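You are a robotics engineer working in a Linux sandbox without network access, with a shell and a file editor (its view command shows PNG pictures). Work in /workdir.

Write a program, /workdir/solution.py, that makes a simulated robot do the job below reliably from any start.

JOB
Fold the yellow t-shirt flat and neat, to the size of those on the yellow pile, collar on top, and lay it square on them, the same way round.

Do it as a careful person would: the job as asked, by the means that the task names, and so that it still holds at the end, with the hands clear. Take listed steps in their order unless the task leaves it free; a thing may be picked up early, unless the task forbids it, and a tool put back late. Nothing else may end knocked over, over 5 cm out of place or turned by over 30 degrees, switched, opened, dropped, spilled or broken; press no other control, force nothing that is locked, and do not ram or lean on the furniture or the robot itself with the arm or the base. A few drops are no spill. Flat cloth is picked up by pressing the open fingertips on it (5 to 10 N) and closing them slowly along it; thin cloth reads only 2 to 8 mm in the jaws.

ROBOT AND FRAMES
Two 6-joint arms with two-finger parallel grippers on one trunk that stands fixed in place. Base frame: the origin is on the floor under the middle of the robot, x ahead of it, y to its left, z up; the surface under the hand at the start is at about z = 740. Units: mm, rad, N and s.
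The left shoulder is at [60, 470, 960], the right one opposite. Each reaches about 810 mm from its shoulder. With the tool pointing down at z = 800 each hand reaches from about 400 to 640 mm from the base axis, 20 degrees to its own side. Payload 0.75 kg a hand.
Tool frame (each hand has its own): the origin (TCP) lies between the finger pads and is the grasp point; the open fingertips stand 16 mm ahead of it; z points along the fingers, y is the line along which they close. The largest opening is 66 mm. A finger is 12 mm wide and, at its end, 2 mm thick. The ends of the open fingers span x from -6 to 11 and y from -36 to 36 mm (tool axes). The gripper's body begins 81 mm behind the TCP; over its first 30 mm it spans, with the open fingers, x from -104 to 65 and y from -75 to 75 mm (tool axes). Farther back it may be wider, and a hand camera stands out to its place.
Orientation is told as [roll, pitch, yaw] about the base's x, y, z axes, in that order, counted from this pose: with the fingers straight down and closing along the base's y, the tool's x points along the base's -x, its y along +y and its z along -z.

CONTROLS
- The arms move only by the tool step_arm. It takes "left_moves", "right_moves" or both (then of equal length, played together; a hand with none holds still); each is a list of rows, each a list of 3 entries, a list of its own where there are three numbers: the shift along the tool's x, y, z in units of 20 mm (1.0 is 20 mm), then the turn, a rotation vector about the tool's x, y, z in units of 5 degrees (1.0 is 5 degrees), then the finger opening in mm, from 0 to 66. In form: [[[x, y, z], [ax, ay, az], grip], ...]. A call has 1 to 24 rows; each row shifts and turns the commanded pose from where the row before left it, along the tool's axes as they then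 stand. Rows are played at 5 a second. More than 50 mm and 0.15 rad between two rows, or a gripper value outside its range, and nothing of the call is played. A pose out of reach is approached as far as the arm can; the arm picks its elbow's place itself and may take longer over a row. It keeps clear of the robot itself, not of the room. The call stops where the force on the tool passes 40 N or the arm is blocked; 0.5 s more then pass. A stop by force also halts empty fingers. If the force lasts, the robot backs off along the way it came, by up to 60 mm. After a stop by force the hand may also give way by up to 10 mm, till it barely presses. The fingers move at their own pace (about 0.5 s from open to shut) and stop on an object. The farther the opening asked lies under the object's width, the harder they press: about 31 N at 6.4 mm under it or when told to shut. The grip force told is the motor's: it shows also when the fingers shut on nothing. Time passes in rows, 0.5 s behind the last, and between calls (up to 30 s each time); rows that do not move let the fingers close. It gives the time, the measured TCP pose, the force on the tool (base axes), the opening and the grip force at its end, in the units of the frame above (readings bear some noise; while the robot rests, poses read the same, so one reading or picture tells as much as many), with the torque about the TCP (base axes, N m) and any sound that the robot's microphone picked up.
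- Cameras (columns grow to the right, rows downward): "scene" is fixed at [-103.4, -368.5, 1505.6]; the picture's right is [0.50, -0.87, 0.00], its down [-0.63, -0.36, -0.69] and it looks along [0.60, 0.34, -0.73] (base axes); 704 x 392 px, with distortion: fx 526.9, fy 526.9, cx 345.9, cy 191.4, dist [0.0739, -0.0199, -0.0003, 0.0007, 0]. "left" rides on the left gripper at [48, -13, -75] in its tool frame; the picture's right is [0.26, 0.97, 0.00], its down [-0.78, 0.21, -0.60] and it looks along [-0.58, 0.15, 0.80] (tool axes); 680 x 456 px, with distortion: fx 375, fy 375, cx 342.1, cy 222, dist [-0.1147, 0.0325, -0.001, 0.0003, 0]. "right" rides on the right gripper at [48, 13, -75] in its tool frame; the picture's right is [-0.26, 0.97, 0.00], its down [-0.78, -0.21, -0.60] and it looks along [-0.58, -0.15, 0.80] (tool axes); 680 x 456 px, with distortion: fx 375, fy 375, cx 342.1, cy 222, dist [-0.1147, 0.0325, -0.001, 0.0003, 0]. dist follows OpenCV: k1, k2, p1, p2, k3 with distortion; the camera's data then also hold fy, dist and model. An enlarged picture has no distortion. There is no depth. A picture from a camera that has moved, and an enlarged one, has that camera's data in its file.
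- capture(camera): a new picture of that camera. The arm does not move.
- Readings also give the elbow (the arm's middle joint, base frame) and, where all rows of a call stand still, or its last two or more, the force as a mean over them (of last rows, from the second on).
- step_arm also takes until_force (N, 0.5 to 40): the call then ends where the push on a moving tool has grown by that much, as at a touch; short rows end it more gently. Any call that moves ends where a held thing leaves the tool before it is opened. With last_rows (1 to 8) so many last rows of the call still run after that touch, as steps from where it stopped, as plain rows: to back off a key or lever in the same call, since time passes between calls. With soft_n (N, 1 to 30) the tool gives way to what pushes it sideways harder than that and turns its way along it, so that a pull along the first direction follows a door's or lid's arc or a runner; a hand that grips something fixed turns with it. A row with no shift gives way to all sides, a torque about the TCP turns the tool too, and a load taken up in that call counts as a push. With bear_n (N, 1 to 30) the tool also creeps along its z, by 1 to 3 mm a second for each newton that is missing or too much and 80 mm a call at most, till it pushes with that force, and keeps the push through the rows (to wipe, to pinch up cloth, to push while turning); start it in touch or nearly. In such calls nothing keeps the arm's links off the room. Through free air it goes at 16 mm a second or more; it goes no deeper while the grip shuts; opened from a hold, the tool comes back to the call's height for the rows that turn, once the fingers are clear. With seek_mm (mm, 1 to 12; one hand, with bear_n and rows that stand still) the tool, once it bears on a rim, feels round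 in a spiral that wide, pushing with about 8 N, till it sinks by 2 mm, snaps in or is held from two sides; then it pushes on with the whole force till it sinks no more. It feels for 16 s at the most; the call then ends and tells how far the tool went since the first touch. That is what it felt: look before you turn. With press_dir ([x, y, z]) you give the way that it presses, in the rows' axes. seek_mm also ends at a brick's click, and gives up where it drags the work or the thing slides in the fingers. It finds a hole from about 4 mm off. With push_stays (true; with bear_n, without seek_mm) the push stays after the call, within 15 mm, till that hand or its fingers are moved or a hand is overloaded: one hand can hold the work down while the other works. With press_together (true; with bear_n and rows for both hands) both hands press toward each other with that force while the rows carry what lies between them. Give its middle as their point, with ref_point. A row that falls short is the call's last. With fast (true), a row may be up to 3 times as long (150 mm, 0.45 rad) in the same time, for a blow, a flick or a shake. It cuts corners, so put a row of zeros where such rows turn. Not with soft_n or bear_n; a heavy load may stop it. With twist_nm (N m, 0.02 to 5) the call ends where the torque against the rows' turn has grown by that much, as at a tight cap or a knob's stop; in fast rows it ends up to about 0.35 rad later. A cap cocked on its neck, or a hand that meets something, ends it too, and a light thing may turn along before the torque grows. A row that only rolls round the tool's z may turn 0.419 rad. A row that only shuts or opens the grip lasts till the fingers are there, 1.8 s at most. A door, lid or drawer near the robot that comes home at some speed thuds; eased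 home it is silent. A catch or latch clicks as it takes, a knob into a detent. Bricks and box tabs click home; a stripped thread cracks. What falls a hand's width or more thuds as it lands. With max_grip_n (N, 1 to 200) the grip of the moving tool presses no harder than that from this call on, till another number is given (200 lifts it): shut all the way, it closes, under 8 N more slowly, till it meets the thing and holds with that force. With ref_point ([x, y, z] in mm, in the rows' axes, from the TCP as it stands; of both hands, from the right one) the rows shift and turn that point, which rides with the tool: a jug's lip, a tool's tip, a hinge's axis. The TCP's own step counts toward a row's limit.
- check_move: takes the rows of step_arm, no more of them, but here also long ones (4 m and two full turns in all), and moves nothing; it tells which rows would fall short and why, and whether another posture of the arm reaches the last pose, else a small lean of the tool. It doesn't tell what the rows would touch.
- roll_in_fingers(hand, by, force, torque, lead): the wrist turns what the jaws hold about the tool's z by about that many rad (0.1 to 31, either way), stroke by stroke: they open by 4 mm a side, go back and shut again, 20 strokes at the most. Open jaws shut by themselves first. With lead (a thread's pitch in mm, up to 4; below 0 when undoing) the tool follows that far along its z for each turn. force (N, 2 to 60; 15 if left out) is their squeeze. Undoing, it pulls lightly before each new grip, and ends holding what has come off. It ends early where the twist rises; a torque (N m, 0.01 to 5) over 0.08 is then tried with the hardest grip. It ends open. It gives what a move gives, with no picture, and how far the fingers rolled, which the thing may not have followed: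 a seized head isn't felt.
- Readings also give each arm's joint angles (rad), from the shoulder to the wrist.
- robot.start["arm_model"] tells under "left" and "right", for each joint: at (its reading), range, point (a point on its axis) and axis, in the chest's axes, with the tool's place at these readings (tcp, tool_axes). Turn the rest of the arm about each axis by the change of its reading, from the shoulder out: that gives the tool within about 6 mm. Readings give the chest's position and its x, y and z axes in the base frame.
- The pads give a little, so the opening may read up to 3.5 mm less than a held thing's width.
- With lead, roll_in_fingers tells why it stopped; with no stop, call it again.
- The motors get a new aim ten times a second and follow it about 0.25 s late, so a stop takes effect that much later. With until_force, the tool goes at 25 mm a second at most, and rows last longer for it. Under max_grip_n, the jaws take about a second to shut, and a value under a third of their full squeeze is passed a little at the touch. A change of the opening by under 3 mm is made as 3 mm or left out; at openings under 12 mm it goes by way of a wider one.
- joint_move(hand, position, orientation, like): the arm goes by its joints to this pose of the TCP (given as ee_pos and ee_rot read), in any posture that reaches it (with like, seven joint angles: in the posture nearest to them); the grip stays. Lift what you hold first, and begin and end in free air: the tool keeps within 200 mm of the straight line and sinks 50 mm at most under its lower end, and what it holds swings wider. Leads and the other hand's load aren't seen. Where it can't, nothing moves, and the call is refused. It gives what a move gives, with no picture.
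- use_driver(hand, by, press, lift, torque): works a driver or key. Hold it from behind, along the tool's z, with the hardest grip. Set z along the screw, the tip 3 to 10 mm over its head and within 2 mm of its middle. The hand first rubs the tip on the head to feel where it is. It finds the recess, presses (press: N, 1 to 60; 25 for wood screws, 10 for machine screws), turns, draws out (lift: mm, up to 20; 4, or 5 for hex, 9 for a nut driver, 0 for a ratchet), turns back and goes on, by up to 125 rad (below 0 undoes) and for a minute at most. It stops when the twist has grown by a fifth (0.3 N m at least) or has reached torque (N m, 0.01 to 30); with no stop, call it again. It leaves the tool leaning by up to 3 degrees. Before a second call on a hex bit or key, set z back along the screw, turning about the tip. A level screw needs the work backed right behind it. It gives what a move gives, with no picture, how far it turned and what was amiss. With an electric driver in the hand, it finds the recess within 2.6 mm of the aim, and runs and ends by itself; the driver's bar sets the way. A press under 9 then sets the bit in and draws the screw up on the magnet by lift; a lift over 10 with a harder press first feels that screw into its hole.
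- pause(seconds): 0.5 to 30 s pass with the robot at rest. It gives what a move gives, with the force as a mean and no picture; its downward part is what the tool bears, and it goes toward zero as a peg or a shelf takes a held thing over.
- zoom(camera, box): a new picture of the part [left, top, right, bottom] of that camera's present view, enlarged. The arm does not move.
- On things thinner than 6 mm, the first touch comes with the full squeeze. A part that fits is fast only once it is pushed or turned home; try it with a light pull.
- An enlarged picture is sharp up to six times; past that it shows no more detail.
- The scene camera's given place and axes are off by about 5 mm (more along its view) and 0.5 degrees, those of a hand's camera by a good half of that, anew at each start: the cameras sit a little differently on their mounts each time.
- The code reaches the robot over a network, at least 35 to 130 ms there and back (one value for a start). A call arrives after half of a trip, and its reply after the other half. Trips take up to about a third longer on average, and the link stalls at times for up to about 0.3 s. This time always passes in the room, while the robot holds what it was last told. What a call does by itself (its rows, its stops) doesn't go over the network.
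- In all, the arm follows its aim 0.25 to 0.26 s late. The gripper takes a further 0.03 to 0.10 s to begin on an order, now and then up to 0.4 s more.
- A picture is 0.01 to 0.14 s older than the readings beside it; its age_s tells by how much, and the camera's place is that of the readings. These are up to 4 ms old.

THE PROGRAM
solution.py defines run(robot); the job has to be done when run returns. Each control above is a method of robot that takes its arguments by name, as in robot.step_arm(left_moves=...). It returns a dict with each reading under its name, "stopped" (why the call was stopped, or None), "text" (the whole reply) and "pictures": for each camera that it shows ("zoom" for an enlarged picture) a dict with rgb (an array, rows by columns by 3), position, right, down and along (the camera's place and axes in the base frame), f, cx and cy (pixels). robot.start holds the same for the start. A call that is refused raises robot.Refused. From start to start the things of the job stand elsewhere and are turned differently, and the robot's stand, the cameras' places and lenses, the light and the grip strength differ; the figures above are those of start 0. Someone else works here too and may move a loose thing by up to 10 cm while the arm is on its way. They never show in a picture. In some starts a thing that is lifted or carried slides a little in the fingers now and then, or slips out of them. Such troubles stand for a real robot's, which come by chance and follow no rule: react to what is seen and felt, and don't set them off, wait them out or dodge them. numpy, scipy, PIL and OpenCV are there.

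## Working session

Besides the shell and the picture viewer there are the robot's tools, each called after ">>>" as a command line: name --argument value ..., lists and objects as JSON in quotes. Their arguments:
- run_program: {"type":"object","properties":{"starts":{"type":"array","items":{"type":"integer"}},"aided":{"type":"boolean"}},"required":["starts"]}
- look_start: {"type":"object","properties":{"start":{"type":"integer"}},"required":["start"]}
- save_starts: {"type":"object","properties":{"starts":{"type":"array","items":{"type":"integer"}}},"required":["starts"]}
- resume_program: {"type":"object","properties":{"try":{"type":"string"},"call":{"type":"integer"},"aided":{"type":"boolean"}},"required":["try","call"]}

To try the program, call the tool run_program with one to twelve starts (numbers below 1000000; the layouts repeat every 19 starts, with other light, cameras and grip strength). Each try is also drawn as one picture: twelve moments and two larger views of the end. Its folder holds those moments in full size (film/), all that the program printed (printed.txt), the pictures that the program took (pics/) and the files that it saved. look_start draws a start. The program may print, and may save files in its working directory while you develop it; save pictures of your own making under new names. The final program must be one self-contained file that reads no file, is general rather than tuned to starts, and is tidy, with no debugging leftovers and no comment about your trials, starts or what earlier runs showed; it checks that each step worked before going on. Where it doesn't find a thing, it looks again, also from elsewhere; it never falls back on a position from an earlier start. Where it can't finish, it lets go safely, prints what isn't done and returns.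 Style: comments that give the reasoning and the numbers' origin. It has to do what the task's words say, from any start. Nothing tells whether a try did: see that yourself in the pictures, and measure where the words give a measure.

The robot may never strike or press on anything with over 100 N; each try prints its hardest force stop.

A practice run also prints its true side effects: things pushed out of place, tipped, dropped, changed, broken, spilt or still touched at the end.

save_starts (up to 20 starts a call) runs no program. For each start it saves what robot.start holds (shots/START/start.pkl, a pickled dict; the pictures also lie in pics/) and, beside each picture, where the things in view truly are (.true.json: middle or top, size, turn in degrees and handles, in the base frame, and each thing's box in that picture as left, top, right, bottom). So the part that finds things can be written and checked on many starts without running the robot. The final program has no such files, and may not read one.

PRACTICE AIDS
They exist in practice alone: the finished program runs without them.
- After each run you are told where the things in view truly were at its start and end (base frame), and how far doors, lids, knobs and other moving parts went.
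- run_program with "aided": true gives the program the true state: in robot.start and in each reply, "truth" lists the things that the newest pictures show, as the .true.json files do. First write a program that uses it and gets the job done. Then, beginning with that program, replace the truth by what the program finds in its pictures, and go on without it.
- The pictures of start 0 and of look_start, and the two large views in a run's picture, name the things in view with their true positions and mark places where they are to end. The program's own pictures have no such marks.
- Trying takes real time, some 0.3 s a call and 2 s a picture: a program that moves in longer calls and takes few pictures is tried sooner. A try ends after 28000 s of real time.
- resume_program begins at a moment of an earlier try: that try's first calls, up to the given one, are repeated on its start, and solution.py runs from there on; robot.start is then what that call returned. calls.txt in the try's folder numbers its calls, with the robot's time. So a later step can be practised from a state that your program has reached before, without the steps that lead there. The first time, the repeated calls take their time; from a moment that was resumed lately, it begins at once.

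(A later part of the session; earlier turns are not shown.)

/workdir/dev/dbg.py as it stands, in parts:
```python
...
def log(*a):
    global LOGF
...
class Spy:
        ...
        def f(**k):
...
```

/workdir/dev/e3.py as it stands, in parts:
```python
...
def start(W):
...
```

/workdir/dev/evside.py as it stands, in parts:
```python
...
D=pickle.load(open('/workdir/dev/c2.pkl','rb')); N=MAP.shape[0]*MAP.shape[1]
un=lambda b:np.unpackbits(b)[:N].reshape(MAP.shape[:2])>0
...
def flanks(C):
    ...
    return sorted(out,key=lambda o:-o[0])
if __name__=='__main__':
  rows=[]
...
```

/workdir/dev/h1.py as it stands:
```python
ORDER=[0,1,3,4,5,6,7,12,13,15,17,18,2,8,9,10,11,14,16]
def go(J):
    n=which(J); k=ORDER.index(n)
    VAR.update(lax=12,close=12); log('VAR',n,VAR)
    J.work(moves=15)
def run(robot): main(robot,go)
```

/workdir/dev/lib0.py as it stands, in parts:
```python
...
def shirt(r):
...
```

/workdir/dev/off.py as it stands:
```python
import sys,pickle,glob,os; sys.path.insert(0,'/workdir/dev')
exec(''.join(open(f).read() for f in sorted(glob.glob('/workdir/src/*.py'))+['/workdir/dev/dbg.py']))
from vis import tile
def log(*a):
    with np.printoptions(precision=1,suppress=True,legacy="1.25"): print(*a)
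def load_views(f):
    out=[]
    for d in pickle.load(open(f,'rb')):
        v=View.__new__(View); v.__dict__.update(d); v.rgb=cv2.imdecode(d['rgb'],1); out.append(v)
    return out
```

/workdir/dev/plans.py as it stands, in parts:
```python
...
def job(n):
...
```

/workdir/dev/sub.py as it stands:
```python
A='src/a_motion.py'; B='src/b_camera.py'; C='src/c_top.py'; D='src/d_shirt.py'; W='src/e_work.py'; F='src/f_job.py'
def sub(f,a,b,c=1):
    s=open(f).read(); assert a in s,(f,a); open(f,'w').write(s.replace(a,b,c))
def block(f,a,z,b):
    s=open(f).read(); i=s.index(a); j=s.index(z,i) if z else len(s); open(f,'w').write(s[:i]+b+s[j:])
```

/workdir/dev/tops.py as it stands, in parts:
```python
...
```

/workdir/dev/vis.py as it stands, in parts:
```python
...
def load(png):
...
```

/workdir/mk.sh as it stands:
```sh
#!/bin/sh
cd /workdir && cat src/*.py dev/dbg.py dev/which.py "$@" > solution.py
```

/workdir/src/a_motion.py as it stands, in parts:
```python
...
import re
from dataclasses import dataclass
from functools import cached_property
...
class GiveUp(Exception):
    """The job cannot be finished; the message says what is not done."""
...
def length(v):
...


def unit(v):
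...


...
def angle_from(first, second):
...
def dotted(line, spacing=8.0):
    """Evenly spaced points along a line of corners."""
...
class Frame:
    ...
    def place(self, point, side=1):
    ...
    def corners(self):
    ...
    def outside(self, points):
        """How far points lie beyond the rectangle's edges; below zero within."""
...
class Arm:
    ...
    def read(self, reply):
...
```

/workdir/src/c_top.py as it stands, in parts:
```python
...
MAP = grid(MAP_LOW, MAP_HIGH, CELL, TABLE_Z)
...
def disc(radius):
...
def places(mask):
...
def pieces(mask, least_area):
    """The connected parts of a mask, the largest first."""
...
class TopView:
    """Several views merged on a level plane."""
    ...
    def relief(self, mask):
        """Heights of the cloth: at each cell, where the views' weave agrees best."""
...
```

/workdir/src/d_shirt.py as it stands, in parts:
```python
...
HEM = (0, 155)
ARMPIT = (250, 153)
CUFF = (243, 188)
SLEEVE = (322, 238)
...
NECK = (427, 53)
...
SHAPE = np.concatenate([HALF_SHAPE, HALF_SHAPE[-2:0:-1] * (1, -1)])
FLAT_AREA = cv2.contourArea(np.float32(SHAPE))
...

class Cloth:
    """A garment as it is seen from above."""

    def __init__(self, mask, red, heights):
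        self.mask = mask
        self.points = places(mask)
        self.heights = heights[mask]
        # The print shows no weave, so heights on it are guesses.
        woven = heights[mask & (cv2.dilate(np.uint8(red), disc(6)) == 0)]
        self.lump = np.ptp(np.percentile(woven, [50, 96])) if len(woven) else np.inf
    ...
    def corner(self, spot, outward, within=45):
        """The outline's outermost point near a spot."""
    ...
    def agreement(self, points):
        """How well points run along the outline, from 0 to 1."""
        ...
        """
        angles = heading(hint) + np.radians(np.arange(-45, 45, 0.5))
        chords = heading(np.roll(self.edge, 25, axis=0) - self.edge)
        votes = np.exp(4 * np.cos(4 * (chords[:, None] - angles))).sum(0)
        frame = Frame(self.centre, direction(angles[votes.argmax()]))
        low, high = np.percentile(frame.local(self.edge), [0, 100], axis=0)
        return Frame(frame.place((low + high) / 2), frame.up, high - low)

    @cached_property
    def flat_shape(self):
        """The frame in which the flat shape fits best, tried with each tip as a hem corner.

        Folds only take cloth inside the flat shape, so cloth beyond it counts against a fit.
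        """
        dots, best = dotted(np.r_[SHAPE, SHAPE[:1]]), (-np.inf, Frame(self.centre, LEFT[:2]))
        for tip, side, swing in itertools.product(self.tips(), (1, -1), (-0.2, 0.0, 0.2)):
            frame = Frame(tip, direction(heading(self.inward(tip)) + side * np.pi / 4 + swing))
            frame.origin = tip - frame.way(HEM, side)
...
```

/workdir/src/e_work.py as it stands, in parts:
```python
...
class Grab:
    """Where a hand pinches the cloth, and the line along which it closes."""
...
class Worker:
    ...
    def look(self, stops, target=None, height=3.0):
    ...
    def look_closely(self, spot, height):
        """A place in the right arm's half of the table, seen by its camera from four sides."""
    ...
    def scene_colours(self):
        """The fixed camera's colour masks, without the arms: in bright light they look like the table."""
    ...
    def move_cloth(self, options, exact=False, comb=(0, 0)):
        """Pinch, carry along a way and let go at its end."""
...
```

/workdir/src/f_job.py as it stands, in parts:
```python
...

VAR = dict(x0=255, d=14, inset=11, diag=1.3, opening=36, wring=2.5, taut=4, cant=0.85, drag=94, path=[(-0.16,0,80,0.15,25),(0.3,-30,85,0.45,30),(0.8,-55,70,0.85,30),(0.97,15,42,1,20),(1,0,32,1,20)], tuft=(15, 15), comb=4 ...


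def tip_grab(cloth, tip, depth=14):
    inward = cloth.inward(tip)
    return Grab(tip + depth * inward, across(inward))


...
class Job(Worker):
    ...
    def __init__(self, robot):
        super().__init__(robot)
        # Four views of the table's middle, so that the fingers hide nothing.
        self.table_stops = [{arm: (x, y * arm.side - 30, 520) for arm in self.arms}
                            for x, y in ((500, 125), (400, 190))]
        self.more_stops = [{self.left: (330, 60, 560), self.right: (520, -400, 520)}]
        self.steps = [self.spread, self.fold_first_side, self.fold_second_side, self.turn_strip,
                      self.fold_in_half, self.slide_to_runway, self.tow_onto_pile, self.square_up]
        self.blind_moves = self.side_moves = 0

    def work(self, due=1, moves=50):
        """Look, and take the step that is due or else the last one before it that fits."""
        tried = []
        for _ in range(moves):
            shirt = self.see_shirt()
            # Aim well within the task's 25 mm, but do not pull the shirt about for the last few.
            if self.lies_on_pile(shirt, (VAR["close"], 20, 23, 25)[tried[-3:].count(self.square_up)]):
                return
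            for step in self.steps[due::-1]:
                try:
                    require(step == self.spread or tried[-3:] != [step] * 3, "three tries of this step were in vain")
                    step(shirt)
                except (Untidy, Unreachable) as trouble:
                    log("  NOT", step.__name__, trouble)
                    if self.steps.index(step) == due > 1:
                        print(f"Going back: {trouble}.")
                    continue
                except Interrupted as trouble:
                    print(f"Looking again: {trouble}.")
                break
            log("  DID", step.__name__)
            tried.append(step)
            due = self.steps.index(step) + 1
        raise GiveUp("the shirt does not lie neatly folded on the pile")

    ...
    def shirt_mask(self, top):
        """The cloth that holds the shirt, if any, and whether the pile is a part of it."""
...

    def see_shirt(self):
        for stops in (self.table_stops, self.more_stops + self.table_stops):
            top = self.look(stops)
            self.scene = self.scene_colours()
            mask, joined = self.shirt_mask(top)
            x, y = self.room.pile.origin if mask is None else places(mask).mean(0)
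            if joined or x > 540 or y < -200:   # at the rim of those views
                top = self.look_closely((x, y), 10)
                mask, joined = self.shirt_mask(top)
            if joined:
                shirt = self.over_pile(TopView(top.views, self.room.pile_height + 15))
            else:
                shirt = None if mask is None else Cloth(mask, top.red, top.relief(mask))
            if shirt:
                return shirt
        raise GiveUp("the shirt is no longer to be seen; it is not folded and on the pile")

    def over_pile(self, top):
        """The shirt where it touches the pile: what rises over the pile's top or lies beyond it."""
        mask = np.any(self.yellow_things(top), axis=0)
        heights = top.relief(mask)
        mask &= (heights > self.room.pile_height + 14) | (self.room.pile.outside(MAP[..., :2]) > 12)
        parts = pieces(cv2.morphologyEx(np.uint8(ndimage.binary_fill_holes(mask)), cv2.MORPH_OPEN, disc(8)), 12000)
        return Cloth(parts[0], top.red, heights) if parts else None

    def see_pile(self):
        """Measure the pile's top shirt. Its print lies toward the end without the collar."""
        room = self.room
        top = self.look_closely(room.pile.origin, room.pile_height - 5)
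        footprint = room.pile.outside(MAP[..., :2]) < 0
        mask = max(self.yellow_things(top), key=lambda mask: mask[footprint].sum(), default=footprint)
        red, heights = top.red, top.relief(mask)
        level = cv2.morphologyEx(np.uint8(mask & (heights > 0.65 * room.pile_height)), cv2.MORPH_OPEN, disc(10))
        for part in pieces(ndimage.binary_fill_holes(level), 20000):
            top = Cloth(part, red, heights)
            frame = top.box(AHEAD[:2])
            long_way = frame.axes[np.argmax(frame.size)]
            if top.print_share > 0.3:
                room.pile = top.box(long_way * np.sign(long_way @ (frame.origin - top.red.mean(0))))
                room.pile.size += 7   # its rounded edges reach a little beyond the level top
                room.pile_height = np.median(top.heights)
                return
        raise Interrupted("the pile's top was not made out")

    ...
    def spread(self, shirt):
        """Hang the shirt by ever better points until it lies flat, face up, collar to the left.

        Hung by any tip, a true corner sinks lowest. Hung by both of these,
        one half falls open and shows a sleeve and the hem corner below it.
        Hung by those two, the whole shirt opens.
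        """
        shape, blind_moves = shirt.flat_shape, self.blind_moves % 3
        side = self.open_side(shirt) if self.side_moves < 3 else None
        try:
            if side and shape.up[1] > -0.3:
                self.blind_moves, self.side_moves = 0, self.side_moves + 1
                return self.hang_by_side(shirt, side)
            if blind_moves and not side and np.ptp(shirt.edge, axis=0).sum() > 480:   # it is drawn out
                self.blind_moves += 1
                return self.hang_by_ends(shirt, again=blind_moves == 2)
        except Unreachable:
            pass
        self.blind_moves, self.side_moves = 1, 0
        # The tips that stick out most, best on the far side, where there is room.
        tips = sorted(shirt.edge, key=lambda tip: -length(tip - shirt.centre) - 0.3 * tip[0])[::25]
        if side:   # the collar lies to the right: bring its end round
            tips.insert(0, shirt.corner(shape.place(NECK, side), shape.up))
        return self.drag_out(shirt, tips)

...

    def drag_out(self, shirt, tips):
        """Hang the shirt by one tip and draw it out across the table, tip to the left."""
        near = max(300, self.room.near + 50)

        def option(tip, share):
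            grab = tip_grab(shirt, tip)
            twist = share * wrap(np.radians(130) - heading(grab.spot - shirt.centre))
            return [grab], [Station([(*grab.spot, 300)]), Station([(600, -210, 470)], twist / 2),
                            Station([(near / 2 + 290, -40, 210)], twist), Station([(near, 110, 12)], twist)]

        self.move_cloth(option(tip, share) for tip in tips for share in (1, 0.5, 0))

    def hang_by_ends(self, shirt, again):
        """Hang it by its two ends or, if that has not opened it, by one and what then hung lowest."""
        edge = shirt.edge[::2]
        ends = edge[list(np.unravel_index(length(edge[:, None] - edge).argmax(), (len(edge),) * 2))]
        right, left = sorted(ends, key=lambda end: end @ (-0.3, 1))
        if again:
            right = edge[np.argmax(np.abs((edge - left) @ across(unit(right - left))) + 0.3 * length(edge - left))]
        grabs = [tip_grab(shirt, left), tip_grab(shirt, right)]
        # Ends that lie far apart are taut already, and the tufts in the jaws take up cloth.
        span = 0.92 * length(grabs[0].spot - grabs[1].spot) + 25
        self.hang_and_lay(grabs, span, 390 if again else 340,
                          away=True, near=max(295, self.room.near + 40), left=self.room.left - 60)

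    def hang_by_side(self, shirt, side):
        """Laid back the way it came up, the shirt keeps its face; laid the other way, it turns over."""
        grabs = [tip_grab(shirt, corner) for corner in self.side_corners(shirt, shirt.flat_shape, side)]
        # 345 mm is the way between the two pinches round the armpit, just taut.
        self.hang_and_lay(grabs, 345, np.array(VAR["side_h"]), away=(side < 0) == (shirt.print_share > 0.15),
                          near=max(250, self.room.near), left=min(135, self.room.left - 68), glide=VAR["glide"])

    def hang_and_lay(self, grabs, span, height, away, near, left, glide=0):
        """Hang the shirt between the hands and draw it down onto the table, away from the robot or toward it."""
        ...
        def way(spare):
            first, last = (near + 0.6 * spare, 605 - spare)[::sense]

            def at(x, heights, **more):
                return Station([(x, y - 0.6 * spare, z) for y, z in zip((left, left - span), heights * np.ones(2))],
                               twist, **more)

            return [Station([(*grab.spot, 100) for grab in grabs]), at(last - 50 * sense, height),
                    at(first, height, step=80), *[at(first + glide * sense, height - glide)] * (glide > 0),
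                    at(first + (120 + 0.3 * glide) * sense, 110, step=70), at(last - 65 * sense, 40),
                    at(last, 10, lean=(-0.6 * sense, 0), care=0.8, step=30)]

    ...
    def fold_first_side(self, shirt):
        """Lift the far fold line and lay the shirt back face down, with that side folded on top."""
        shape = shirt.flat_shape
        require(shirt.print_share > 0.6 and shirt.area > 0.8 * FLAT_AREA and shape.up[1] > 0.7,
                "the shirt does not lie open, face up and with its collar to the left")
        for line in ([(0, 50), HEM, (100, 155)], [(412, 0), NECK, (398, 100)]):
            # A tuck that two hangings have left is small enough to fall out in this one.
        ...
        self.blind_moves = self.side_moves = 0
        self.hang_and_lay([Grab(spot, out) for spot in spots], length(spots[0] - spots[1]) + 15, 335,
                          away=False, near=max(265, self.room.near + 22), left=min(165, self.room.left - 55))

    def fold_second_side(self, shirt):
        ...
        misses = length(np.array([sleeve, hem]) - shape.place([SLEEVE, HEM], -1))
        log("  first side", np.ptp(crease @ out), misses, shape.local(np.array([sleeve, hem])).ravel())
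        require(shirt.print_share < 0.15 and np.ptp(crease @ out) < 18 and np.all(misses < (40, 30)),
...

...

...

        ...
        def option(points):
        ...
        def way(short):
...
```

View /workdir/pics/a.jpg

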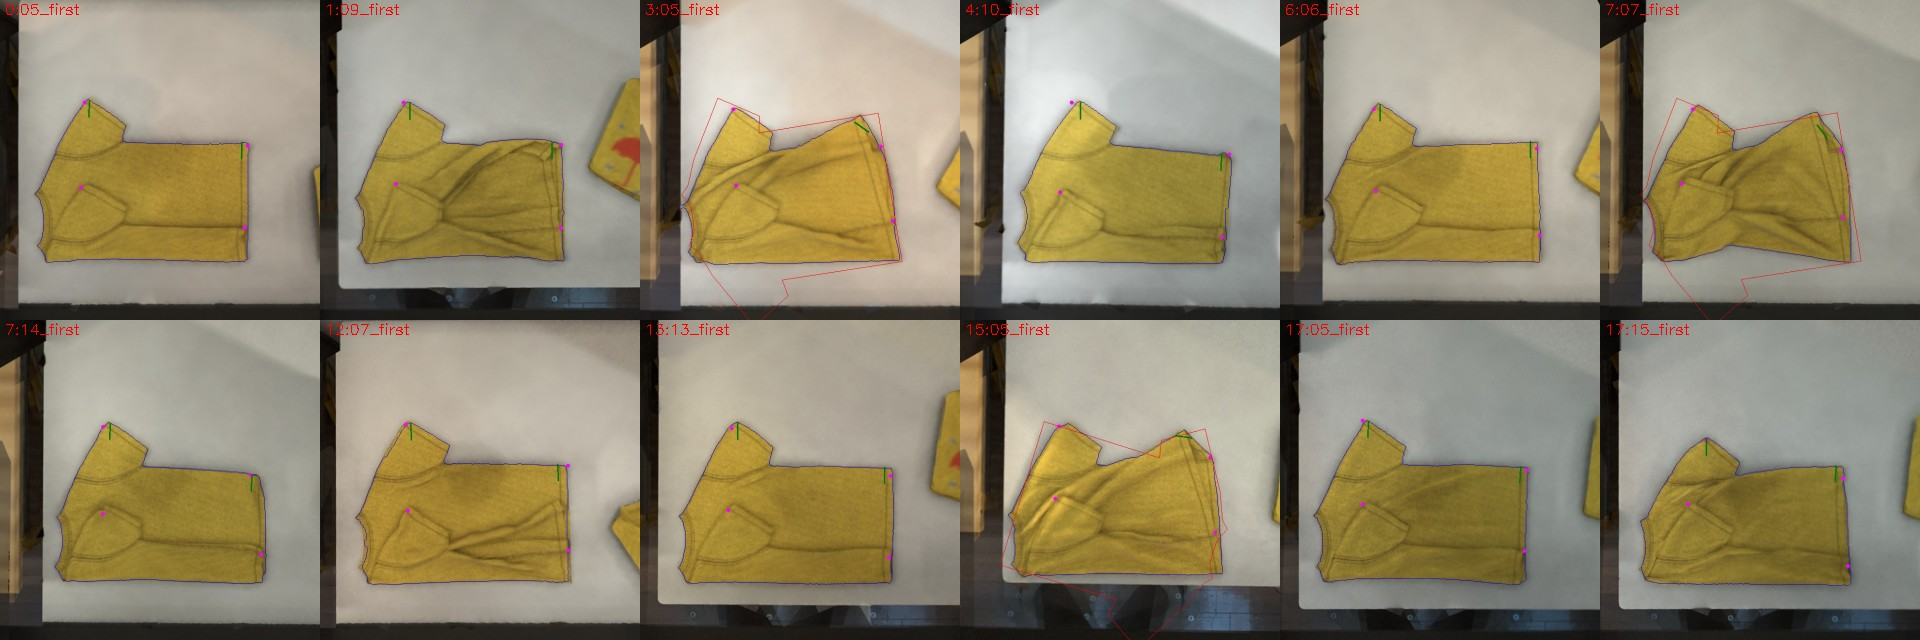

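```bash
cd /workdir && cat dev/mv.py | head -20; python3 - <<'E'
import re,glob
for n in (0,4,6,13,17,1,3,7,12,15):
    t=open(f'/workdir/runs/036_start{n}/log.txt').read()
    for m in re.finditer(r'LOOK (\d+) first area',t):
        seg=t[:m.start()]; seg=seg[seg.rindex('MOVE'):]
        L=[l for l in seg.split('\n') if l.startswith('  #')]
        ws=[(re.findall(r' w (\S+)',l),re.findall(r'r at \[([^\]]*)\] err \[([^\]]*)\] F \[([^\]]*)\]',l)[0]) for l in L]
        i=[k for k,(w,_) in enumerate(ws) if float(w[1])<10]
        print(n,m[1],[ '/'.join(ws[k][0]) for k in i],re.sub(' +',' ',str(ws[i[0]-1][1])),re.sub(' +',' ',str(ws[i[0]][1])),re.findall(r"'r', array\(\[([^\]]*)",seg)[0])
E
```

```text
import sys,glob,re
# usage: mv.py RUN start:look ... : the log of the move before that look
for a in sys.argv[2:]:
    s,k=a.split(':'); t=open(f'/workdir/runs/{sys.argv[1]}_start{s}/log.txt').read()
    j=t.find(f'LOOK {k} '); t=t[t.index(f'LOOK {int(k)-1} '):j]; print('==',a)
    for l in t.split('\n')[2:]:
        if re.search(r'w 6[56]\S* \|.*w 6[56]',l) or 'fit agr' in l: continue
        print(re.sub(r' +',' ',re.sub(r' real \d+|array','',l))[:230])
0 5 ['5.1/4.9', '4.3/4.6', '2.7/3.0', '2.7/3.0'] (' 480 -249 742', ' 7 -1 7', '0 0 9') (' 480 -248 742', ' 7 -1 5', '-4 -2 6')  478.6, -249.1
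4 10 ['4.2/4.8', '3.7/4.4', '3.6/2.4', '3.6/2.4'] (' 551 -210 736', '2 3 9', '-8 -5 8') (' 553 -208 736', '4 4 7', '-3 -2 6')  550.2, -209.9
6 6 ['3.9/4.1', '3.7/3.7', '3.6/3.7', '3.6/3.7'] (' 476 -269 740', '4 1 8', ' 1 0 10') (' 477 -268 740', '5 3 6', '1 0 8')  475. , -269.4
13 13 ['4.3/6.5', '3.6/3.2', '3.2/3.2', '3.6/3.2'] (' 434 -253 744', ' 0 3 10', '-7 -3 17') (' 438 -252 744', '4 4 8', '-3 -2 12')  433.6, -253.6
17 5 ['2.8/6.2', '2.8/3.7', '2.5/3.4', '2.5/3.4'] (' 477 -246 741', '4 4 8', '-5 -3 8') (' 477 -245 742', '4 4 6', '-2 -1 7')  476.1, -247. 
17 15 ['3.7/3.7', '3.7/3.4', '3.7/3.4', '3.7/3.4'] (' 411 -238 741', ' 5 5 23', '-2 -1 10') (' 412 -238 741', ' 6 5 20', '-1 -1 9')  409.6, -238.8
1 9 ['4.7/3.4', '4.7/3.1', '4.3/2.8', '4.3/2.8'] (' 556 -199 736', '3 4 9', '-4 -2 8') (' 557 -198 736', '4 5 7', '-4 -2 7')  556.5, -200. 
3 5 ['5.2/2.2', '2.2/1.9', '2.2/1.9', '2.2/1.9'] (' 479 -260 745', ' 8 -1 11', '-2 -1 10') (' 478 -259 745', ' 7 -1 9', '2 1 9')  476.9, -258.7
7 7 ['5.3/3.0', '3.4/2.7', '3.0/2.7', '3.0/2.7'] (' 465 -261 742', '2 3 6', '-4 -2 9') (' 465 -261 741', '2 3 4', '-4 -1 6')  466. , -261.5
7 14 ['4.6/3.4', '4.2/3.0', '4.2/3.0', '4.6/3.0'] (' 534 -231 741', '2 4 8', '0 1 7') (' 535 -231 741', '3 4 6', '-2 0 7')  535.6, -230.2
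12 7 ['3.4/3.1', '3.3/3.0', '3.3/2.4', '3.3/2.4'] (' 547 -206 738', '3 0 9', '-2 -2 9') (' 548 -205 738', '4 2 7', '-5 -3 6')  547.1, -206.9
15 5 ['4.3/2.2', '3.9/2.2', '2.7/2.1', '2.7/2.1'] (' 480 -258 744', ' 6 1 10', '-1 -2 10') (' 480 -257 744', '6 2 8', '-2 -1 10')  478. , -258.1
```

```bash
cd /workdir && cat > /tmp/v.py <<'E'
exec(open('/workdir/dev/evside.py').read().split("if __name__")[0])
import re
for k,d in sorted(D.items()):
    if k[0]!='036' or d['tag'] not in('side',): continue
    p=places(un(d['mask'])); t=open(f'/workdir/runs/036_start{k[1]}/log.txt').read(); t=t[:t.index(f'LOOK {k[2]} ')]
    print(k[1:],d['tag'],round(len(p)*4/FLAT_AREA,2),p.min(0),p.max(0),re.findall(r' to (\[\[.*)',t)[-1],re.search(r'Room.*',t)[0][5:].replace('.0','').replace('np.float64',''))
E
python3 /tmp/v.py; python3 dev/tops.py 036 'top*_side.jpg' 7 1960
```

```text
(0, 4) side 0.96 [ 238. -276.] [636. 174.] [[250, 135, 10], [250, -210, 10]] [174, 808, 240, -634]
(1, 5) side 0.86 [ 212. -254.] [614. 168.] [[250, 135, 10], [250, -210, 10]] [206, 898, 242, -636]
(1, 8) side 0.97 [ 220. -260.] [642. 188.] [[605, 135, 10], [605, -210, 10]] [206, 898, 242, -636]
(3, 4) side 0.98 [ 232. -286.] [628. 164.] [[250, 126, 10], [250, -219, 10]] [170, 858, 194, -688]
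(5, 4) side 0.96 [ 234. -256.] [646. 176.] [[250, 135, 10], [250, -210, 10]] [210, 906, 240, -638]
(5, 5) side 0.99 [ 228. -272.] [648. 180.] [[250, 135, 10], [250, -210, 10]] [210, 906, 240, -638]
(5, 9) side 0.97 [ 230. -272.] [642. 166.] [[250, 135, 10], [250, -210, 10]] [210, 906, 240, -638]
(5, 11) side 1.15 [ 226. -498.] [654. 148.] [[250, 135, 10], [250, -210, 10]] [210, 906, 240, -638]
(5, 14) side 0.94 [ 228. -242.] [646. 176.] [[250, 135, 10], [250, -210, 10]] [210, 906, 240, -638]
(5, 15) side 0.99 [ 230. -268.] [638. 184.] [[250, 135, 10], [250, -210, 10]] [210, 906, 240, -638]
(6, 4) side 0.98 [ 234. -290.] [644. 164.] [[250, 120, 10], [250, -225, 10]] [182, 862, 188, -692]
(6, 5) side 0.99 [ 236. -302.] [642. 160.] [[250, 120, 10], [250, -225, 10]] [182, 862, 188, -692]
(7, 5) side 0.93 [ 212. -258.] [614. 166.] [[250, 120, 10], [250, -225, 10]] [176, 860, 188, -688]
(7, 6) side 0.9 [ 234. -288.] [626. 138.] [[250, 120, 10], [250, -225, 10]] [176, 860, 188, -688]
(7, 13) side 0.94 [ 218. -266.] [632. 158.] [[605, 120, 10], [605, -225, 10]] [176, 860, 188, -688]
(12, 5) side 0.93 [ 232. -244.] [626. 176.] [[605, 135, 10], [605, -210, 10]] [176, 804, 246, -636]
(12, 6) side 1.04 [ 198. -256.] [644. 196.] [[605, 135, 10], [605, -210, 10]] [176, 804, 246, -636]
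(13, 5) side 0.88 [ 208. -286.] [588. 146.] [[250, 135, 10], [250, -210, 10]] [212, 918, 240, -642]
(13, 11) side 0.9 [ 290. -286.] [638. 178.] [[605, 135, 10], [605, -210, 10]] [212, 918, 240, -642]
(13, 12) side 1.0 [ 212. -286.] [618. 182.] [[250, 135, 10], [250, -210, 10]] [212, 918, 240, -642]
(15, 4) side 0.99 [ 234. -284.] [648. 160.] [[256, 118, 10], [256, -227, 10]] [256, 960, 186, -690]
(15, 11) side 0.8 [ 240. -272.] [646. 108.] [[256, 118, 10], [256, -227, 10]] [256, 960, 186, -690]
(15, 12) side 0.86 [ 242. -270.] [652. 112.] [[256, 118, 10], [256, -227, 10]] [256, 960, 186, -690]
(15, 15) side 0.92 [ 240. -280.] [648. 142.] [[256, 118, 10], [256, -227, 10]] [256, 960, 186, -690]
(17, 4) side 0.95 [ 234. -272.] [632. 170.] [[250, 135, 10], [250, -210, 10]] [204, 902, 240, -642]
(17, 14) side 0.92 [ 200. -266.] [618. 176.] [[250, 135, 10], [250, -210, 10]] [204, 902, 240, -642]
26
```

View /workdir/pics/a.jpg

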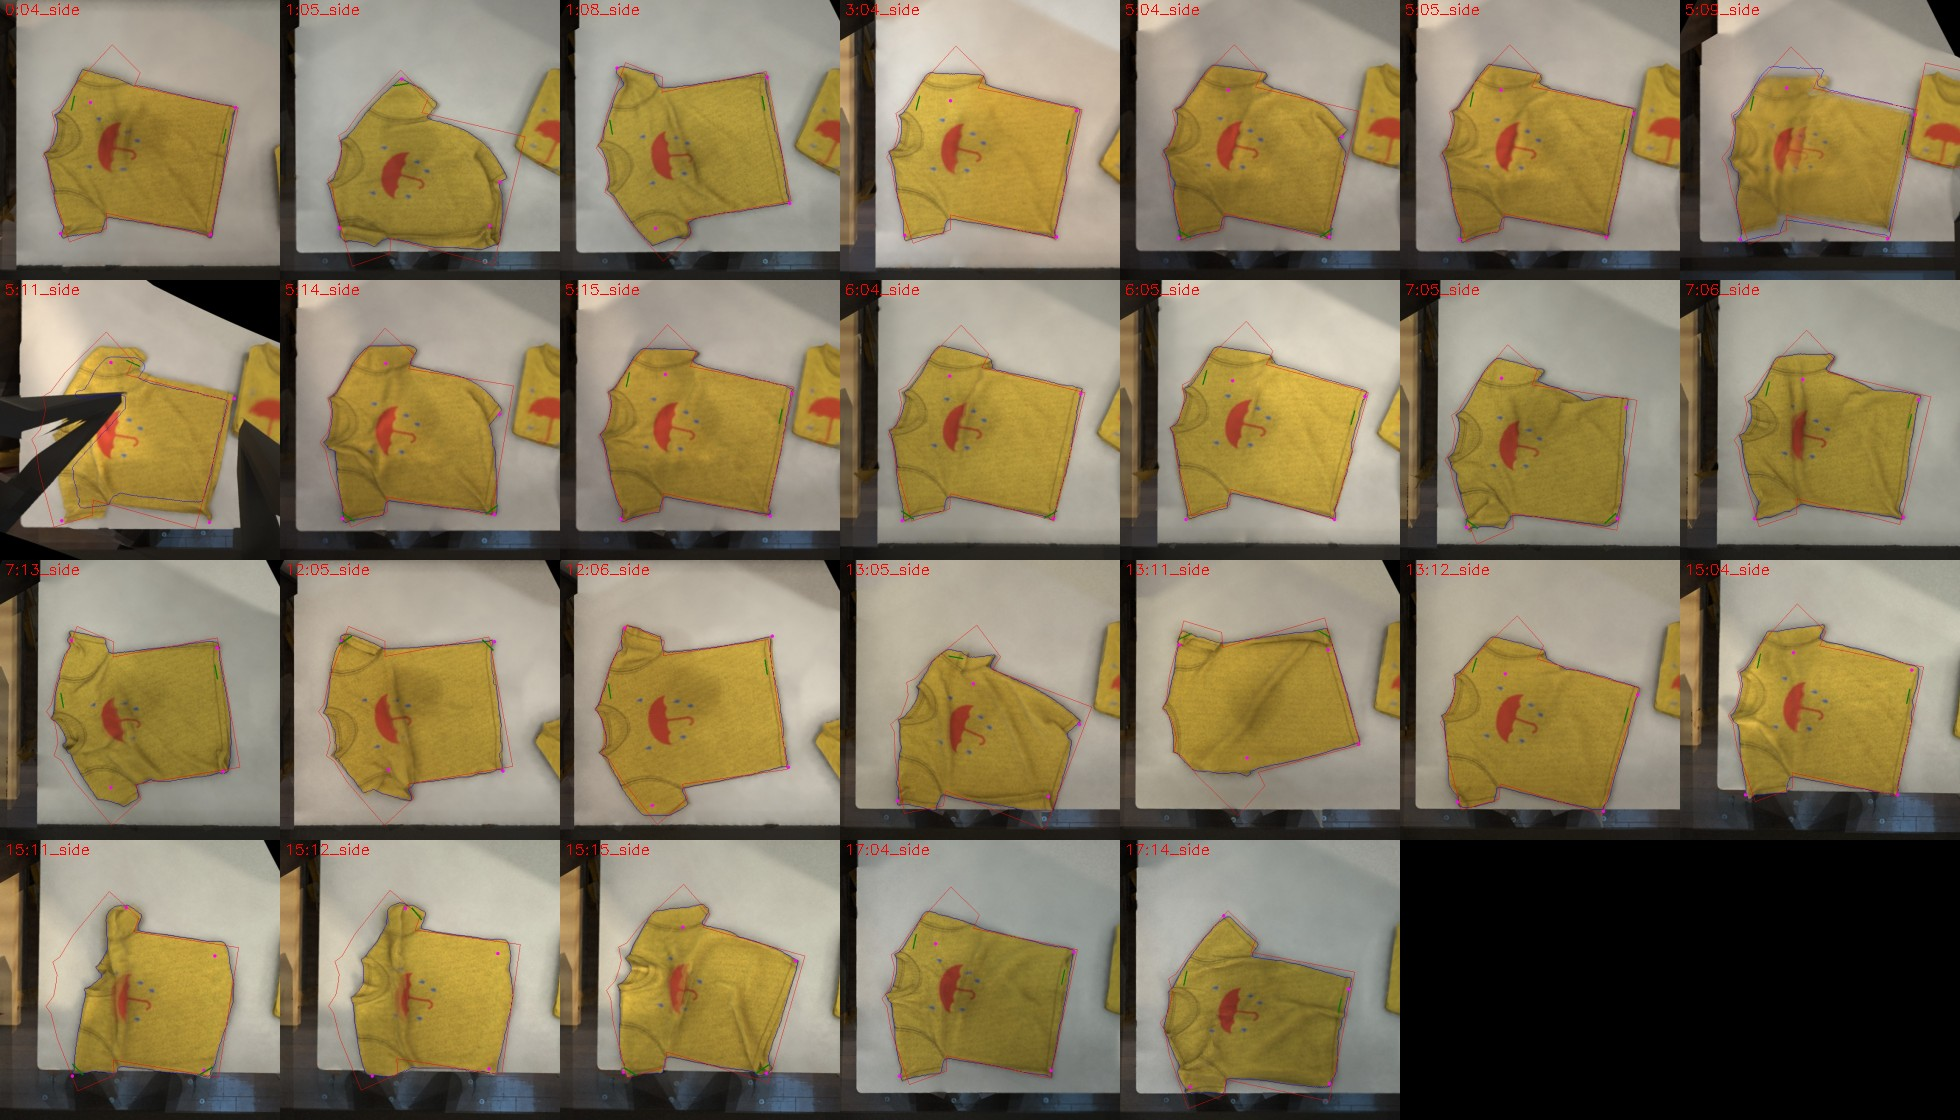

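```bash
cd /workdir && python3 - <<'E'
exec(open('dev/sub.py').read())
sub(D,'''class Cloth:
''','''def pinned(line, marks, spots, side):
    """A line of the flat shape's side, turned and stretched so that two of its marks lie on two spots."""
    line, (a, b) = (np.asarray(points) @ (1, 1j * side) for points in (line, marks))
    p, q = np.asarray(spots) @ (1, 1j)
    line = p + (line - a) * (q - p) / (b - a)
    return np.stack([line.real, line.imag], -1)


class Cloth:
''')
sub(D,'''    @cached_property
''','''    def flanks(self):
        """The sides that show in the outline, as (sleeve tip, hem corner, side), the clearest first.

        Sleeve and body are matched each by itself, as the sleeve swings about the armpit.
        """
        body, arm = dotted([ARMPIT, HEM, (0, 70)]), dotted([ARMPIT, CUFF, SLEEVE, (360, 173)], 5)

        def likeness(sleeve, armpit, hem, side):
            lines = (pinned(body, (ARMPIT, HEM), (armpit, hem), side),
                     pinned(arm, (ARMPIT, SLEEVE), (armpit, sleeve), side))
            fits = [np.mean(1 / (1 + (self.near_edge.query(line)[0] / 10) ** 2)) for line in lines]
            # Lying flat, the armpit is 248 mm from the hem corner and 110 mm from the tip, with a bend of 0.87 rad.
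            strains = np.array([(length(armpit - hem) - 248) / 70, (length(armpit - sleeve) - 110) / 60,
                                (side * angle_from(armpit - hem, sleeve - armpit) - 0.87) / 1.5])
            return np.prod(fits) * np.exp(-strains @ strains)

        found = []
        for (sleeve, hem), side in itertools.product(itertools.permutations(self.tips(), 2), (1, -1)):
            armpits = self.edge[(abs(length(self.edge - hem) - 245) < 35) & (abs(length(self.edge - sleeve) - 108) < 30)]
            if 280 < length(sleeve - hem) < 385 and len(armpits):
                found.append((max(likeness(sleeve, armpit, hem, side) for armpit in armpits[::3]), (sleeve, hem, side)))
        log("  flanks", sorted(round(float(f[0]), 2) for f in found)[::-1][:3])
        return [flank for score, flank in sorted(found, key=lambda match: -match[0]) if score > 0.37]

    @cached_property
''')
block(F,'''        shape, blind_moves = shirt.flat_shape, self.blind_moves % 3''','''    def drag_out(''','''        flanks = self.open_flanks(shirt)
        for sleeve, hem, side in flanks * (self.side_moves < 3):
            if unit(sleeve - hem)[1] > -0.3:   # or else the arms would cross
                with suppress(Unreachable):
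                    return self.hang_by_side(shirt, sleeve, hem, side)
        if self.blind_moves in (1, 2) and not flanks and np.ptp(shirt.edge, axis=0).sum() > 480:   # it is drawn out
            with suppress(Unreachable):
                return self.hang_by_ends(shirt, again=self.blind_moves == 2)
        # Drawn by the collar, it comes to lie collar to the left. Where that is not known, take
        # the tips that stick out most, best on the far side, where there is room.
        collars = [pinned([NECK], (SLEEVE, HEM), (sleeve, hem), side)[0] for sleeve, hem, side in flanks]
        tips = sorted(shirt.edge, key=lambda tip: -length(tip - shirt.centre) - 0.3 * tip[0])[::25]
        return self.drag_out(shirt, [shirt.corner(spot, unit(spot - shirt.centre)) for spot in collars] + tips)

    @staticmethod
    def side_corners(shirt, shape, side):
        return (shirt.corner(shape.place(SLEEVE, side), shape.way((0.4, 1), side)),
                shirt.corner(shape.place(HEM, side), shape.way((-1, 1), side)))

    def open_flanks(self, shirt):
        """The sides whose sleeve and hem corner lie near their places in the flat shape, then any others."""
        if shirt.area < 0.5 * FLAT_AREA:
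            return []
        shape, found = shirt.flat_shape, []
        for side in (1, -1):
            sleeve, hem = self.side_corners(shirt, shape, side)
            miss = length(np.array([sleeve, hem]) - shape.place([SLEEVE, HEM], side))
            if np.all(miss < (80, 45)) and 295 < length(sleeve - hem) < 375:
                found.append((miss.sum(), (sleeve, hem, side)))
        found *= shirt.agreement(shape.place(dotted(SHAPE))) > 0.35
        return [flank for _, flank in sorted(found, key=lambda match: match[0])] + shirt.flanks()

''')
sub(F,'''        self.move_cloth(option(tip, share) for tip in tips for share in (1, 0.5, 0))
''','''        self.blind_moves = self.side_moves = 0
        self.move_cloth(option(tip, share) for tip in tips for share in (1, 0.5, 0))
        self.blind_moves = 1
''')
sub(F,'''left=self.room.left - 60)
''','''left=self.room.left - 60)
        self.blind_moves += 1
''')
sub(F,"def hang_by_side(self, shirt, side):","def hang_by_side(self, shirt, sleeve, hem, side):")
sub(F,"[tip_grab(shirt, corner) for corner in self.side_corners(shirt, shirt.flat_shape, side)]","[tip_grab(shirt, sleeve), tip_grab(shirt, hem)]")
sub(F,'''left=min(135, self.room.left - 68), glide=VAR["glide"])
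''','''left=self.room.left - 68, glide=VAR["glide"])
        self.blind_moves, self.side_moves = 0, self.side_moves + 1
''')
sub(F,"near=max(250, self.room.near),","near=max(250, self.room.near + 15),")
sub(F,"[Grab(spot, out) for spot in spots]",'[Grab(spot, out, opening) for spot, opening in zip(spots, VAR["first"])]')
sub(F,"VAR = dict(","VAR = dict(first=(38, 52), ")
sub(A,"from dataclasses","from contextlib import suppress\nfrom dataclasses")
E
sed -i 's/found \*= shirt.agreement(shape.place(dotted(SHAPE))) > 0.35/found *= bool(shirt.agreement(shape.place(dotted(SHAPE))) > 0.35)/' src/f_job.py
cat > /tmp/v.py <<'E'
exec(open('/workdir/dev/plans.py').read())
D=pickle.load(open('/workdir/dev/c2.pkl','rb')); N=MAP.shape[0]*MAP.shape[1]
un=lambda b:np.unpackbits(b)[:N].reshape(MAP.shape[:2])>0
log=lambda *a:None
J=job(0)
for k,d in sorted(D.items()):
    if d['truth'] is None or d['tag'] in('strip','half'): continue
    m=un(d['mask']); C=Cloth(m,un(d['red']),np.zeros(m.shape)); T=np.array(d['truth'])[:,:2]
    if C.area<0.5*FLAT_AREA: continue
    err=lambda S,H,s:int(min(max(length(S-T[a]),length(H-T[b])) for a,b in((2,1),(3,0))))
    Fl=J.open_flanks(C); n=len(Fl)-len(C.flanks()); e=[err(*f) for f in Fl]
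    if not e or e[0]>28: print(k,d['tag'],round(C.area/FLAT_AREA,2),e[:n],e[n:],round(C.agreement(C.flat_shape.place(dotted(SHAPE))),2))
E
time python3 /tmp/v.py
```

```text
('036', 1, 5) side 0.86 [47] [] 0.6
('036', 3, 5) first 0.8 [] [309] 0.47
('036', 3, 7) ends 0.65 [] [39] 0.46
('036', 3, 9) ends 0.68 [] [41] 0.37
('036', 3, 10) ends 0.65 [] [43] 0.33
('036', 3, 12) ends 0.59 [] [32] 0.52
('036', 3, 13) ends 0.73 [] [42] 0.34
('036', 4, 8) ends 0.55 [] [] 0.3
('036', 6, 9) ends 0.6 [45] [46] 0.49
('036', 6, 11) ends 0.54 [] [] 0.32
('036', 6, 12) ends 0.91 [41] [40] 0.68
('036', 7, 3) ends 0.59 [] [] 0.32
('036', 7, 7) first 0.75 [] [] 0.44
('036', 7, 10) ends 0.65 [] [141] 0.26
('036', 13, 3) ends 0.6 [] [] 0.34
('036', 13, 5) side 0.88 [] [33] 0.63
('036', 13, 7) ends 0.6 [] [] 0.32
('036', 13, 11) side 0.9 [49] [50] 0.7
('036', 15, 5) first 0.8 [] [] 0.5
('036', 15, 8) ends 0.64 [] [91] 0.24
('036', 15, 10) ends 0.72 [34, 34] [35, 34] 0.59
('036', 17, 12) ends 0.52 [] [] 0.35
('036', 17, 13) ends 0.7 [47] [48] 0.39
('036', 18, 3) ends 0.62 [] [] 0.33
('036', 18, 4) ends 0.6 [] [] 0.37
('036', 18, 5) drag 0.55 [] [471] 0.28
('036', 18, 8) ends 0.56 [] [] 0.36
('036', 18, 11) ends 0.73 [] [] 0.33
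('036', 18, 12) ends 0.72 [] [] 0.42
real	0m32.164s
user	0m29.531s
sys	0m0.716s
```

```bash
cd /workdir && python3 - <<'E'
exec(open('dev/sub.py').read())
sub(F,"dotted(SHAPE))) > 0.35)","dotted(SHAPE))) > 0.3)")
sub(F,'''        self.hang_and_lay(grabs, span, 390 if again else 340,
                          away=True, near=max(295, self.room.near + 40), left=self.room.left - 60)
''','''        near, left = max(295, self.room.near + 40), self.room.left - max(60, 245 - span / 2)
        near_gap, far_gap = self.room.pile.outside(np.array([(near, left - span), (FAR, left - span)]))
        self.hang_and_lay(grabs, span, 390 if again else 340, far_gap > min(near_gap, 25), near, left)
''')
sub(F,"605 - spare","FAR - spare")
sub(F,"\n\ndef tip_grab","FAR = 605.0   # the farthest x at which both hands can lay cloth down\n\n\ndef tip_grab")
sub(F,"flanks * (self.side_moves < 3):","flanks * (self.side_moves < 3 and self.mishaps < 2):")
sub(F,"        if self.blind_moves in (1, 2) and not flanks and np.ptp(shirt.edge, axis=0).sum() > 480:   # it is drawn out\n","        drawn_out = self.blind_moves in (1, 2) and np.ptp(shirt.edge, axis=0).sum() > 480\n        if drawn_out and not flanks and self.mishaps < 2:\n")
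sub(F,'''        return self.drag_out(shirt, [shirt.corner(spot, unit(spot - shirt.centre)) for spot in collars] + tips)''',
'''        tips = [shirt.corner(spot, unit(spot - shirt.centre)) for spot in collars[:1]] + tips
        return self.drag_out(shirt, np.roll(tips, -(self.mishaps // 3), axis=0))''')
sub(F,'''        self.blind_moves = self.side_moves = 0

    def work''','''        self.blind_moves = self.side_moves = 0
        self.mishaps = 0   # interrupted moves in a row

    def work''')
sub(F,'''                    step(shirt)
''','''                    step(shirt)
                    self.mishaps = 0
''')
sub(F,'''                    print(f"Looking again: {trouble}.")
''','''                    print(f"Looking again: {trouble}.")
                    self.mishaps += 1
''')
block(F,"    def see_shirt(self):","    def see_pile(",'''    def see_shirt(self):
        for stops in (self.table_stops, self.more_stops + self.table_stops):
            top = self.look(stops)
            self.scene = self.scene_colours()
            mask, joined = self.shirt_mask(top)
            points = self.room.pile.corners() if mask is None else places(mask)
            x, y = points.mean(0)
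            if joined or x > 540 or y < -200:   # at the rim of those views
                if length(points - (x, y)).max() < 260:   # the close views hold all of it
                    top = self.look_closely((x, y), self.room.pile_height + 15 if joined else 10)
                else:
                    top = TopView(top.views + self.look_closely((x, y), 3).views)
                    self.top = top
                mask, joined = self.shirt_mask(top)
            if mask is not None:
                heights = top.relief(mask)
                for part in self.without_pile(mask, heights) if joined else [mask]:
                    return Cloth(part, top.red, heights)
        raise GiveUp("the shirt is no longer to be seen; it is not folded and on the pile")

    def without_pile(self, mask, heights):
        """Where it touches the pile, the shirt is what rises over the pile's top or lies beyond it."""
        mask = mask & ((heights > self.room.pile_height + 14) | (self.room.pile.outside(MAP[..., :2]) > 12))
        return pieces(cv2.morphologyEx(np.uint8(ndimage.binary_fill_holes(mask)), cv2.MORPH_OPEN, disc(8)), 12000)

''')
sub(F,'''        log("  first side", np.ptp(crease @ out),''','''        log("  first side lump", shirt.lump, np.ptp(crease @ out),''')
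E
python3 /tmp/v.py | cut -c9- | tr '\n' ';'; grep -h "LOOK .* first area" runs/036_start{0,4,6,13,17,1,12}/log.txt | cut -c1-80
```

```text
1, 5) side 0.86 [47] [] 0.6;3, 5) first 0.8 [] [309] 0.47;3, 7) ends 0.65 [] [39] 0.46;3, 9) ends 0.68 [] [41] 0.37;3, 10) ends 0.65 [] [43] 0.33;3, 12) ends 0.59 [] [32] 0.52;3, 13) ends 0.73 [343] [42] 0.34;4, 8) ends 0.55 [] [] 0.3;6, 9) ends 0.6 [45] [46] 0.49;6, 12) ends 0.91 [41] [40] 0.68;7, 7) first 0.75 [] [] 0.44;7, 10) ends 0.65 [] [141] 0.26;13, 5) side 0.88 [] [33] 0.63;13, 7) ends 0.6 [352] [] 0.32;13, 11) side 0.9 [49] [50] 0.7;15, 5) first 0.8 [] [] 0.5;15, 8) ends 0.64 [] [91] 0.24;15, 10) ends 0.72 [34, 34] [35, 34] 0.59;17, 12) ends 0.52 [] [] 0.35;17, 13) ends 0.7 [47] [48] 0.39;18, 3) ends 0.62 [] [] 0.33;18, 4) ends 0.6 [] [] 0.37;18, 5) drag 0.55 [] [471] 0.28;18, 8) ends 0.56 [] [] 0.36;18, 11) ends 0.73 [] [] 0.33;18, 12) ends 0.72 [] [] 0.42;LOOK 5 first area 0.80 print 0.00 H [ 2.6  5.4  7.1 11.5 17.3] call 122 middle [
LOOK 10 first area 0.77 print 0.00 H [-3.6 -2.   3.   9.1 13.2] call 228 middle 
LOOK 6 first area 0.80 print 0.00 H [-0.7  0.4  3.2  7.1 13.1] call 144 middle [
LOOK 13 first area 0.81 print 0.00 H [ 5.6  6.3  7.9 12.3 17.7] call 252 middle 
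LOOK 5 first area 0.79 print 0.00 H [ 2.   3.3  6.4  9.9 16.1] call 127 middle [
LOOK 15 first area 0.75 print 0.00 H [ 2.1  3.9  8.9 13.9 18.6] call 303 middle 
LOOK 9 first area 0.77 print 0.00 H [-2.5  0.1  4.2 10.8 21.3] call 207 middle [
LOOK 7 first area 0.80 print 0.00 H [-3.  -1.7  3.9  9.1 17.5] call 164 middle [
```

```bash
cd /workdir && python3 - <<'E'
exec(open('dev/sub.py').read())
sub(F,'''        found *= bool(shirt.agreement(shape.place(dotted(SHAPE))) > 0.3)
''','')
sub(F,'''            if np.all(miss < (80, 45)) and 295 < length(sleeve - hem) < 375:''','''            seam = shape.place(dotted([(0, 70), HEM, ARMPIT]), side)
            if np.all(miss < (80, 45)) and 295 < length(sleeve - hem) < 375 and shirt.agreement(seam) > 0.7:''')
E
python3 /tmp/v.py | cut -c9- | tr '\n' ';'; sed -i 's/moves=15/moves=17/' dev/h1.py; ./mk.sh dev/h1.py
```

```text
1, 5) side 0.86 [] [] 0.6;3, 5) first 0.8 [] [309] 0.47;3, 7) ends 0.65 [] [39] 0.46;3, 9) ends 0.68 [] [41] 0.37;3, 10) ends 0.65 [] [43] 0.33;3, 12) ends 0.59 [] [32] 0.52;3, 13) ends 0.73 [343] [42] 0.34;4, 8) ends 0.55 [] [] 0.3;6, 9) ends 0.6 [] [46] 0.49;6, 12) ends 0.91 [41] [40] 0.68;7, 7) first 0.75 [] [] 0.44;7, 10) ends 0.65 [353] [141] 0.26;13, 5) side 0.88 [] [33] 0.63;13, 7) ends 0.6 [352] [] 0.32;13, 11) side 0.9 [49] [50] 0.7;15, 5) first 0.8 [] [] 0.5;15, 8) ends 0.64 [338] [91] 0.24;15, 10) ends 0.72 [34, 34] [35, 34] 0.59;17, 12) ends 0.52 [] [] 0.35;17, 13) ends 0.7 [47] [48] 0.39;18, 3) ends 0.62 [] [] 0.33;18, 4) ends 0.6 [] [] 0.37;18, 5) drag 0.55 [471] [471] 0.28;18, 8) ends 0.56 [] [] 0.36;18, 11) ends 0.73 [] [] 0.33;18, 12) ends 0.72 [] [] 0.42;
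```

```bash
cd /workdir && python3 - <<'E'
exec(open('dev/sub.py').read())
block(F,"    def open_flanks(","    def drag_out(",'''    def open_flanks(self, shirt):
        """The sides that the outline shows, then those whose corners lie near their places in the flat shape."""
        if shirt.area < 0.5 * FLAT_AREA:
            return []
        shape, flanks = shirt.flat_shape, shirt.flanks()
        if shirt.agreement(shape.place(dotted(SHAPE))) > 0.3:
            for side in (1, -1):
                sleeve, hem = self.side_corners(shirt, shape, side)
                misses = length(np.array([sleeve, hem]) - shape.place([SLEEVE, HEM], side))
                if np.all(misses < (80, 45)) and 295 < length(sleeve - hem) < 375:
                    flanks.append((sleeve, hem, side))
        return flanks

''')
E
python3 /tmp/v.py | cut -c9- | tr '\n' ';'; ./mk.sh dev/h1.py
```

```text
1, 5) side 0.86 [47] [] 0.6;1, 7) ends 0.74 [33, 10] [11, 30] 0.57;3, 5) first 0.8 [] [309] 0.47;3, 7) ends 0.65 [] [39] 0.46;3, 9) ends 0.68 [] [41] 0.37;3, 10) ends 0.65 [] [43] 0.33;3, 12) ends 0.59 [] [32] 0.52;3, 13) ends 0.73 [42] [343] 0.34;4, 8) ends 0.55 [] [] 0.3;6, 9) ends 0.6 [46] [45] 0.49;6, 12) ends 0.91 [40] [41] 0.68;7, 7) first 0.75 [] [] 0.44;7, 10) ends 0.65 [] [141] 0.26;13, 5) side 0.88 [] [33] 0.63;13, 7) ends 0.6 [352] [] 0.32;13, 11) side 0.9 [50] [49] 0.7;15, 5) first 0.8 [] [] 0.5;15, 8) ends 0.64 [] [91] 0.24;15, 10) ends 0.72 [35, 34] [34, 34] 0.59;17, 12) ends 0.52 [] [] 0.35;17, 13) ends 0.7 [48] [47] 0.39;18, 3) ends 0.62 [] [] 0.33;18, 4) ends 0.6 [] [] 0.37;18, 5) drag 0.55 [] [471] 0.28;18, 8) ends 0.56 [] [] 0.36;18, 11) ends 0.73 [] [] 0.33;18, 12) ends 0.72 [] [] 0.42;
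```

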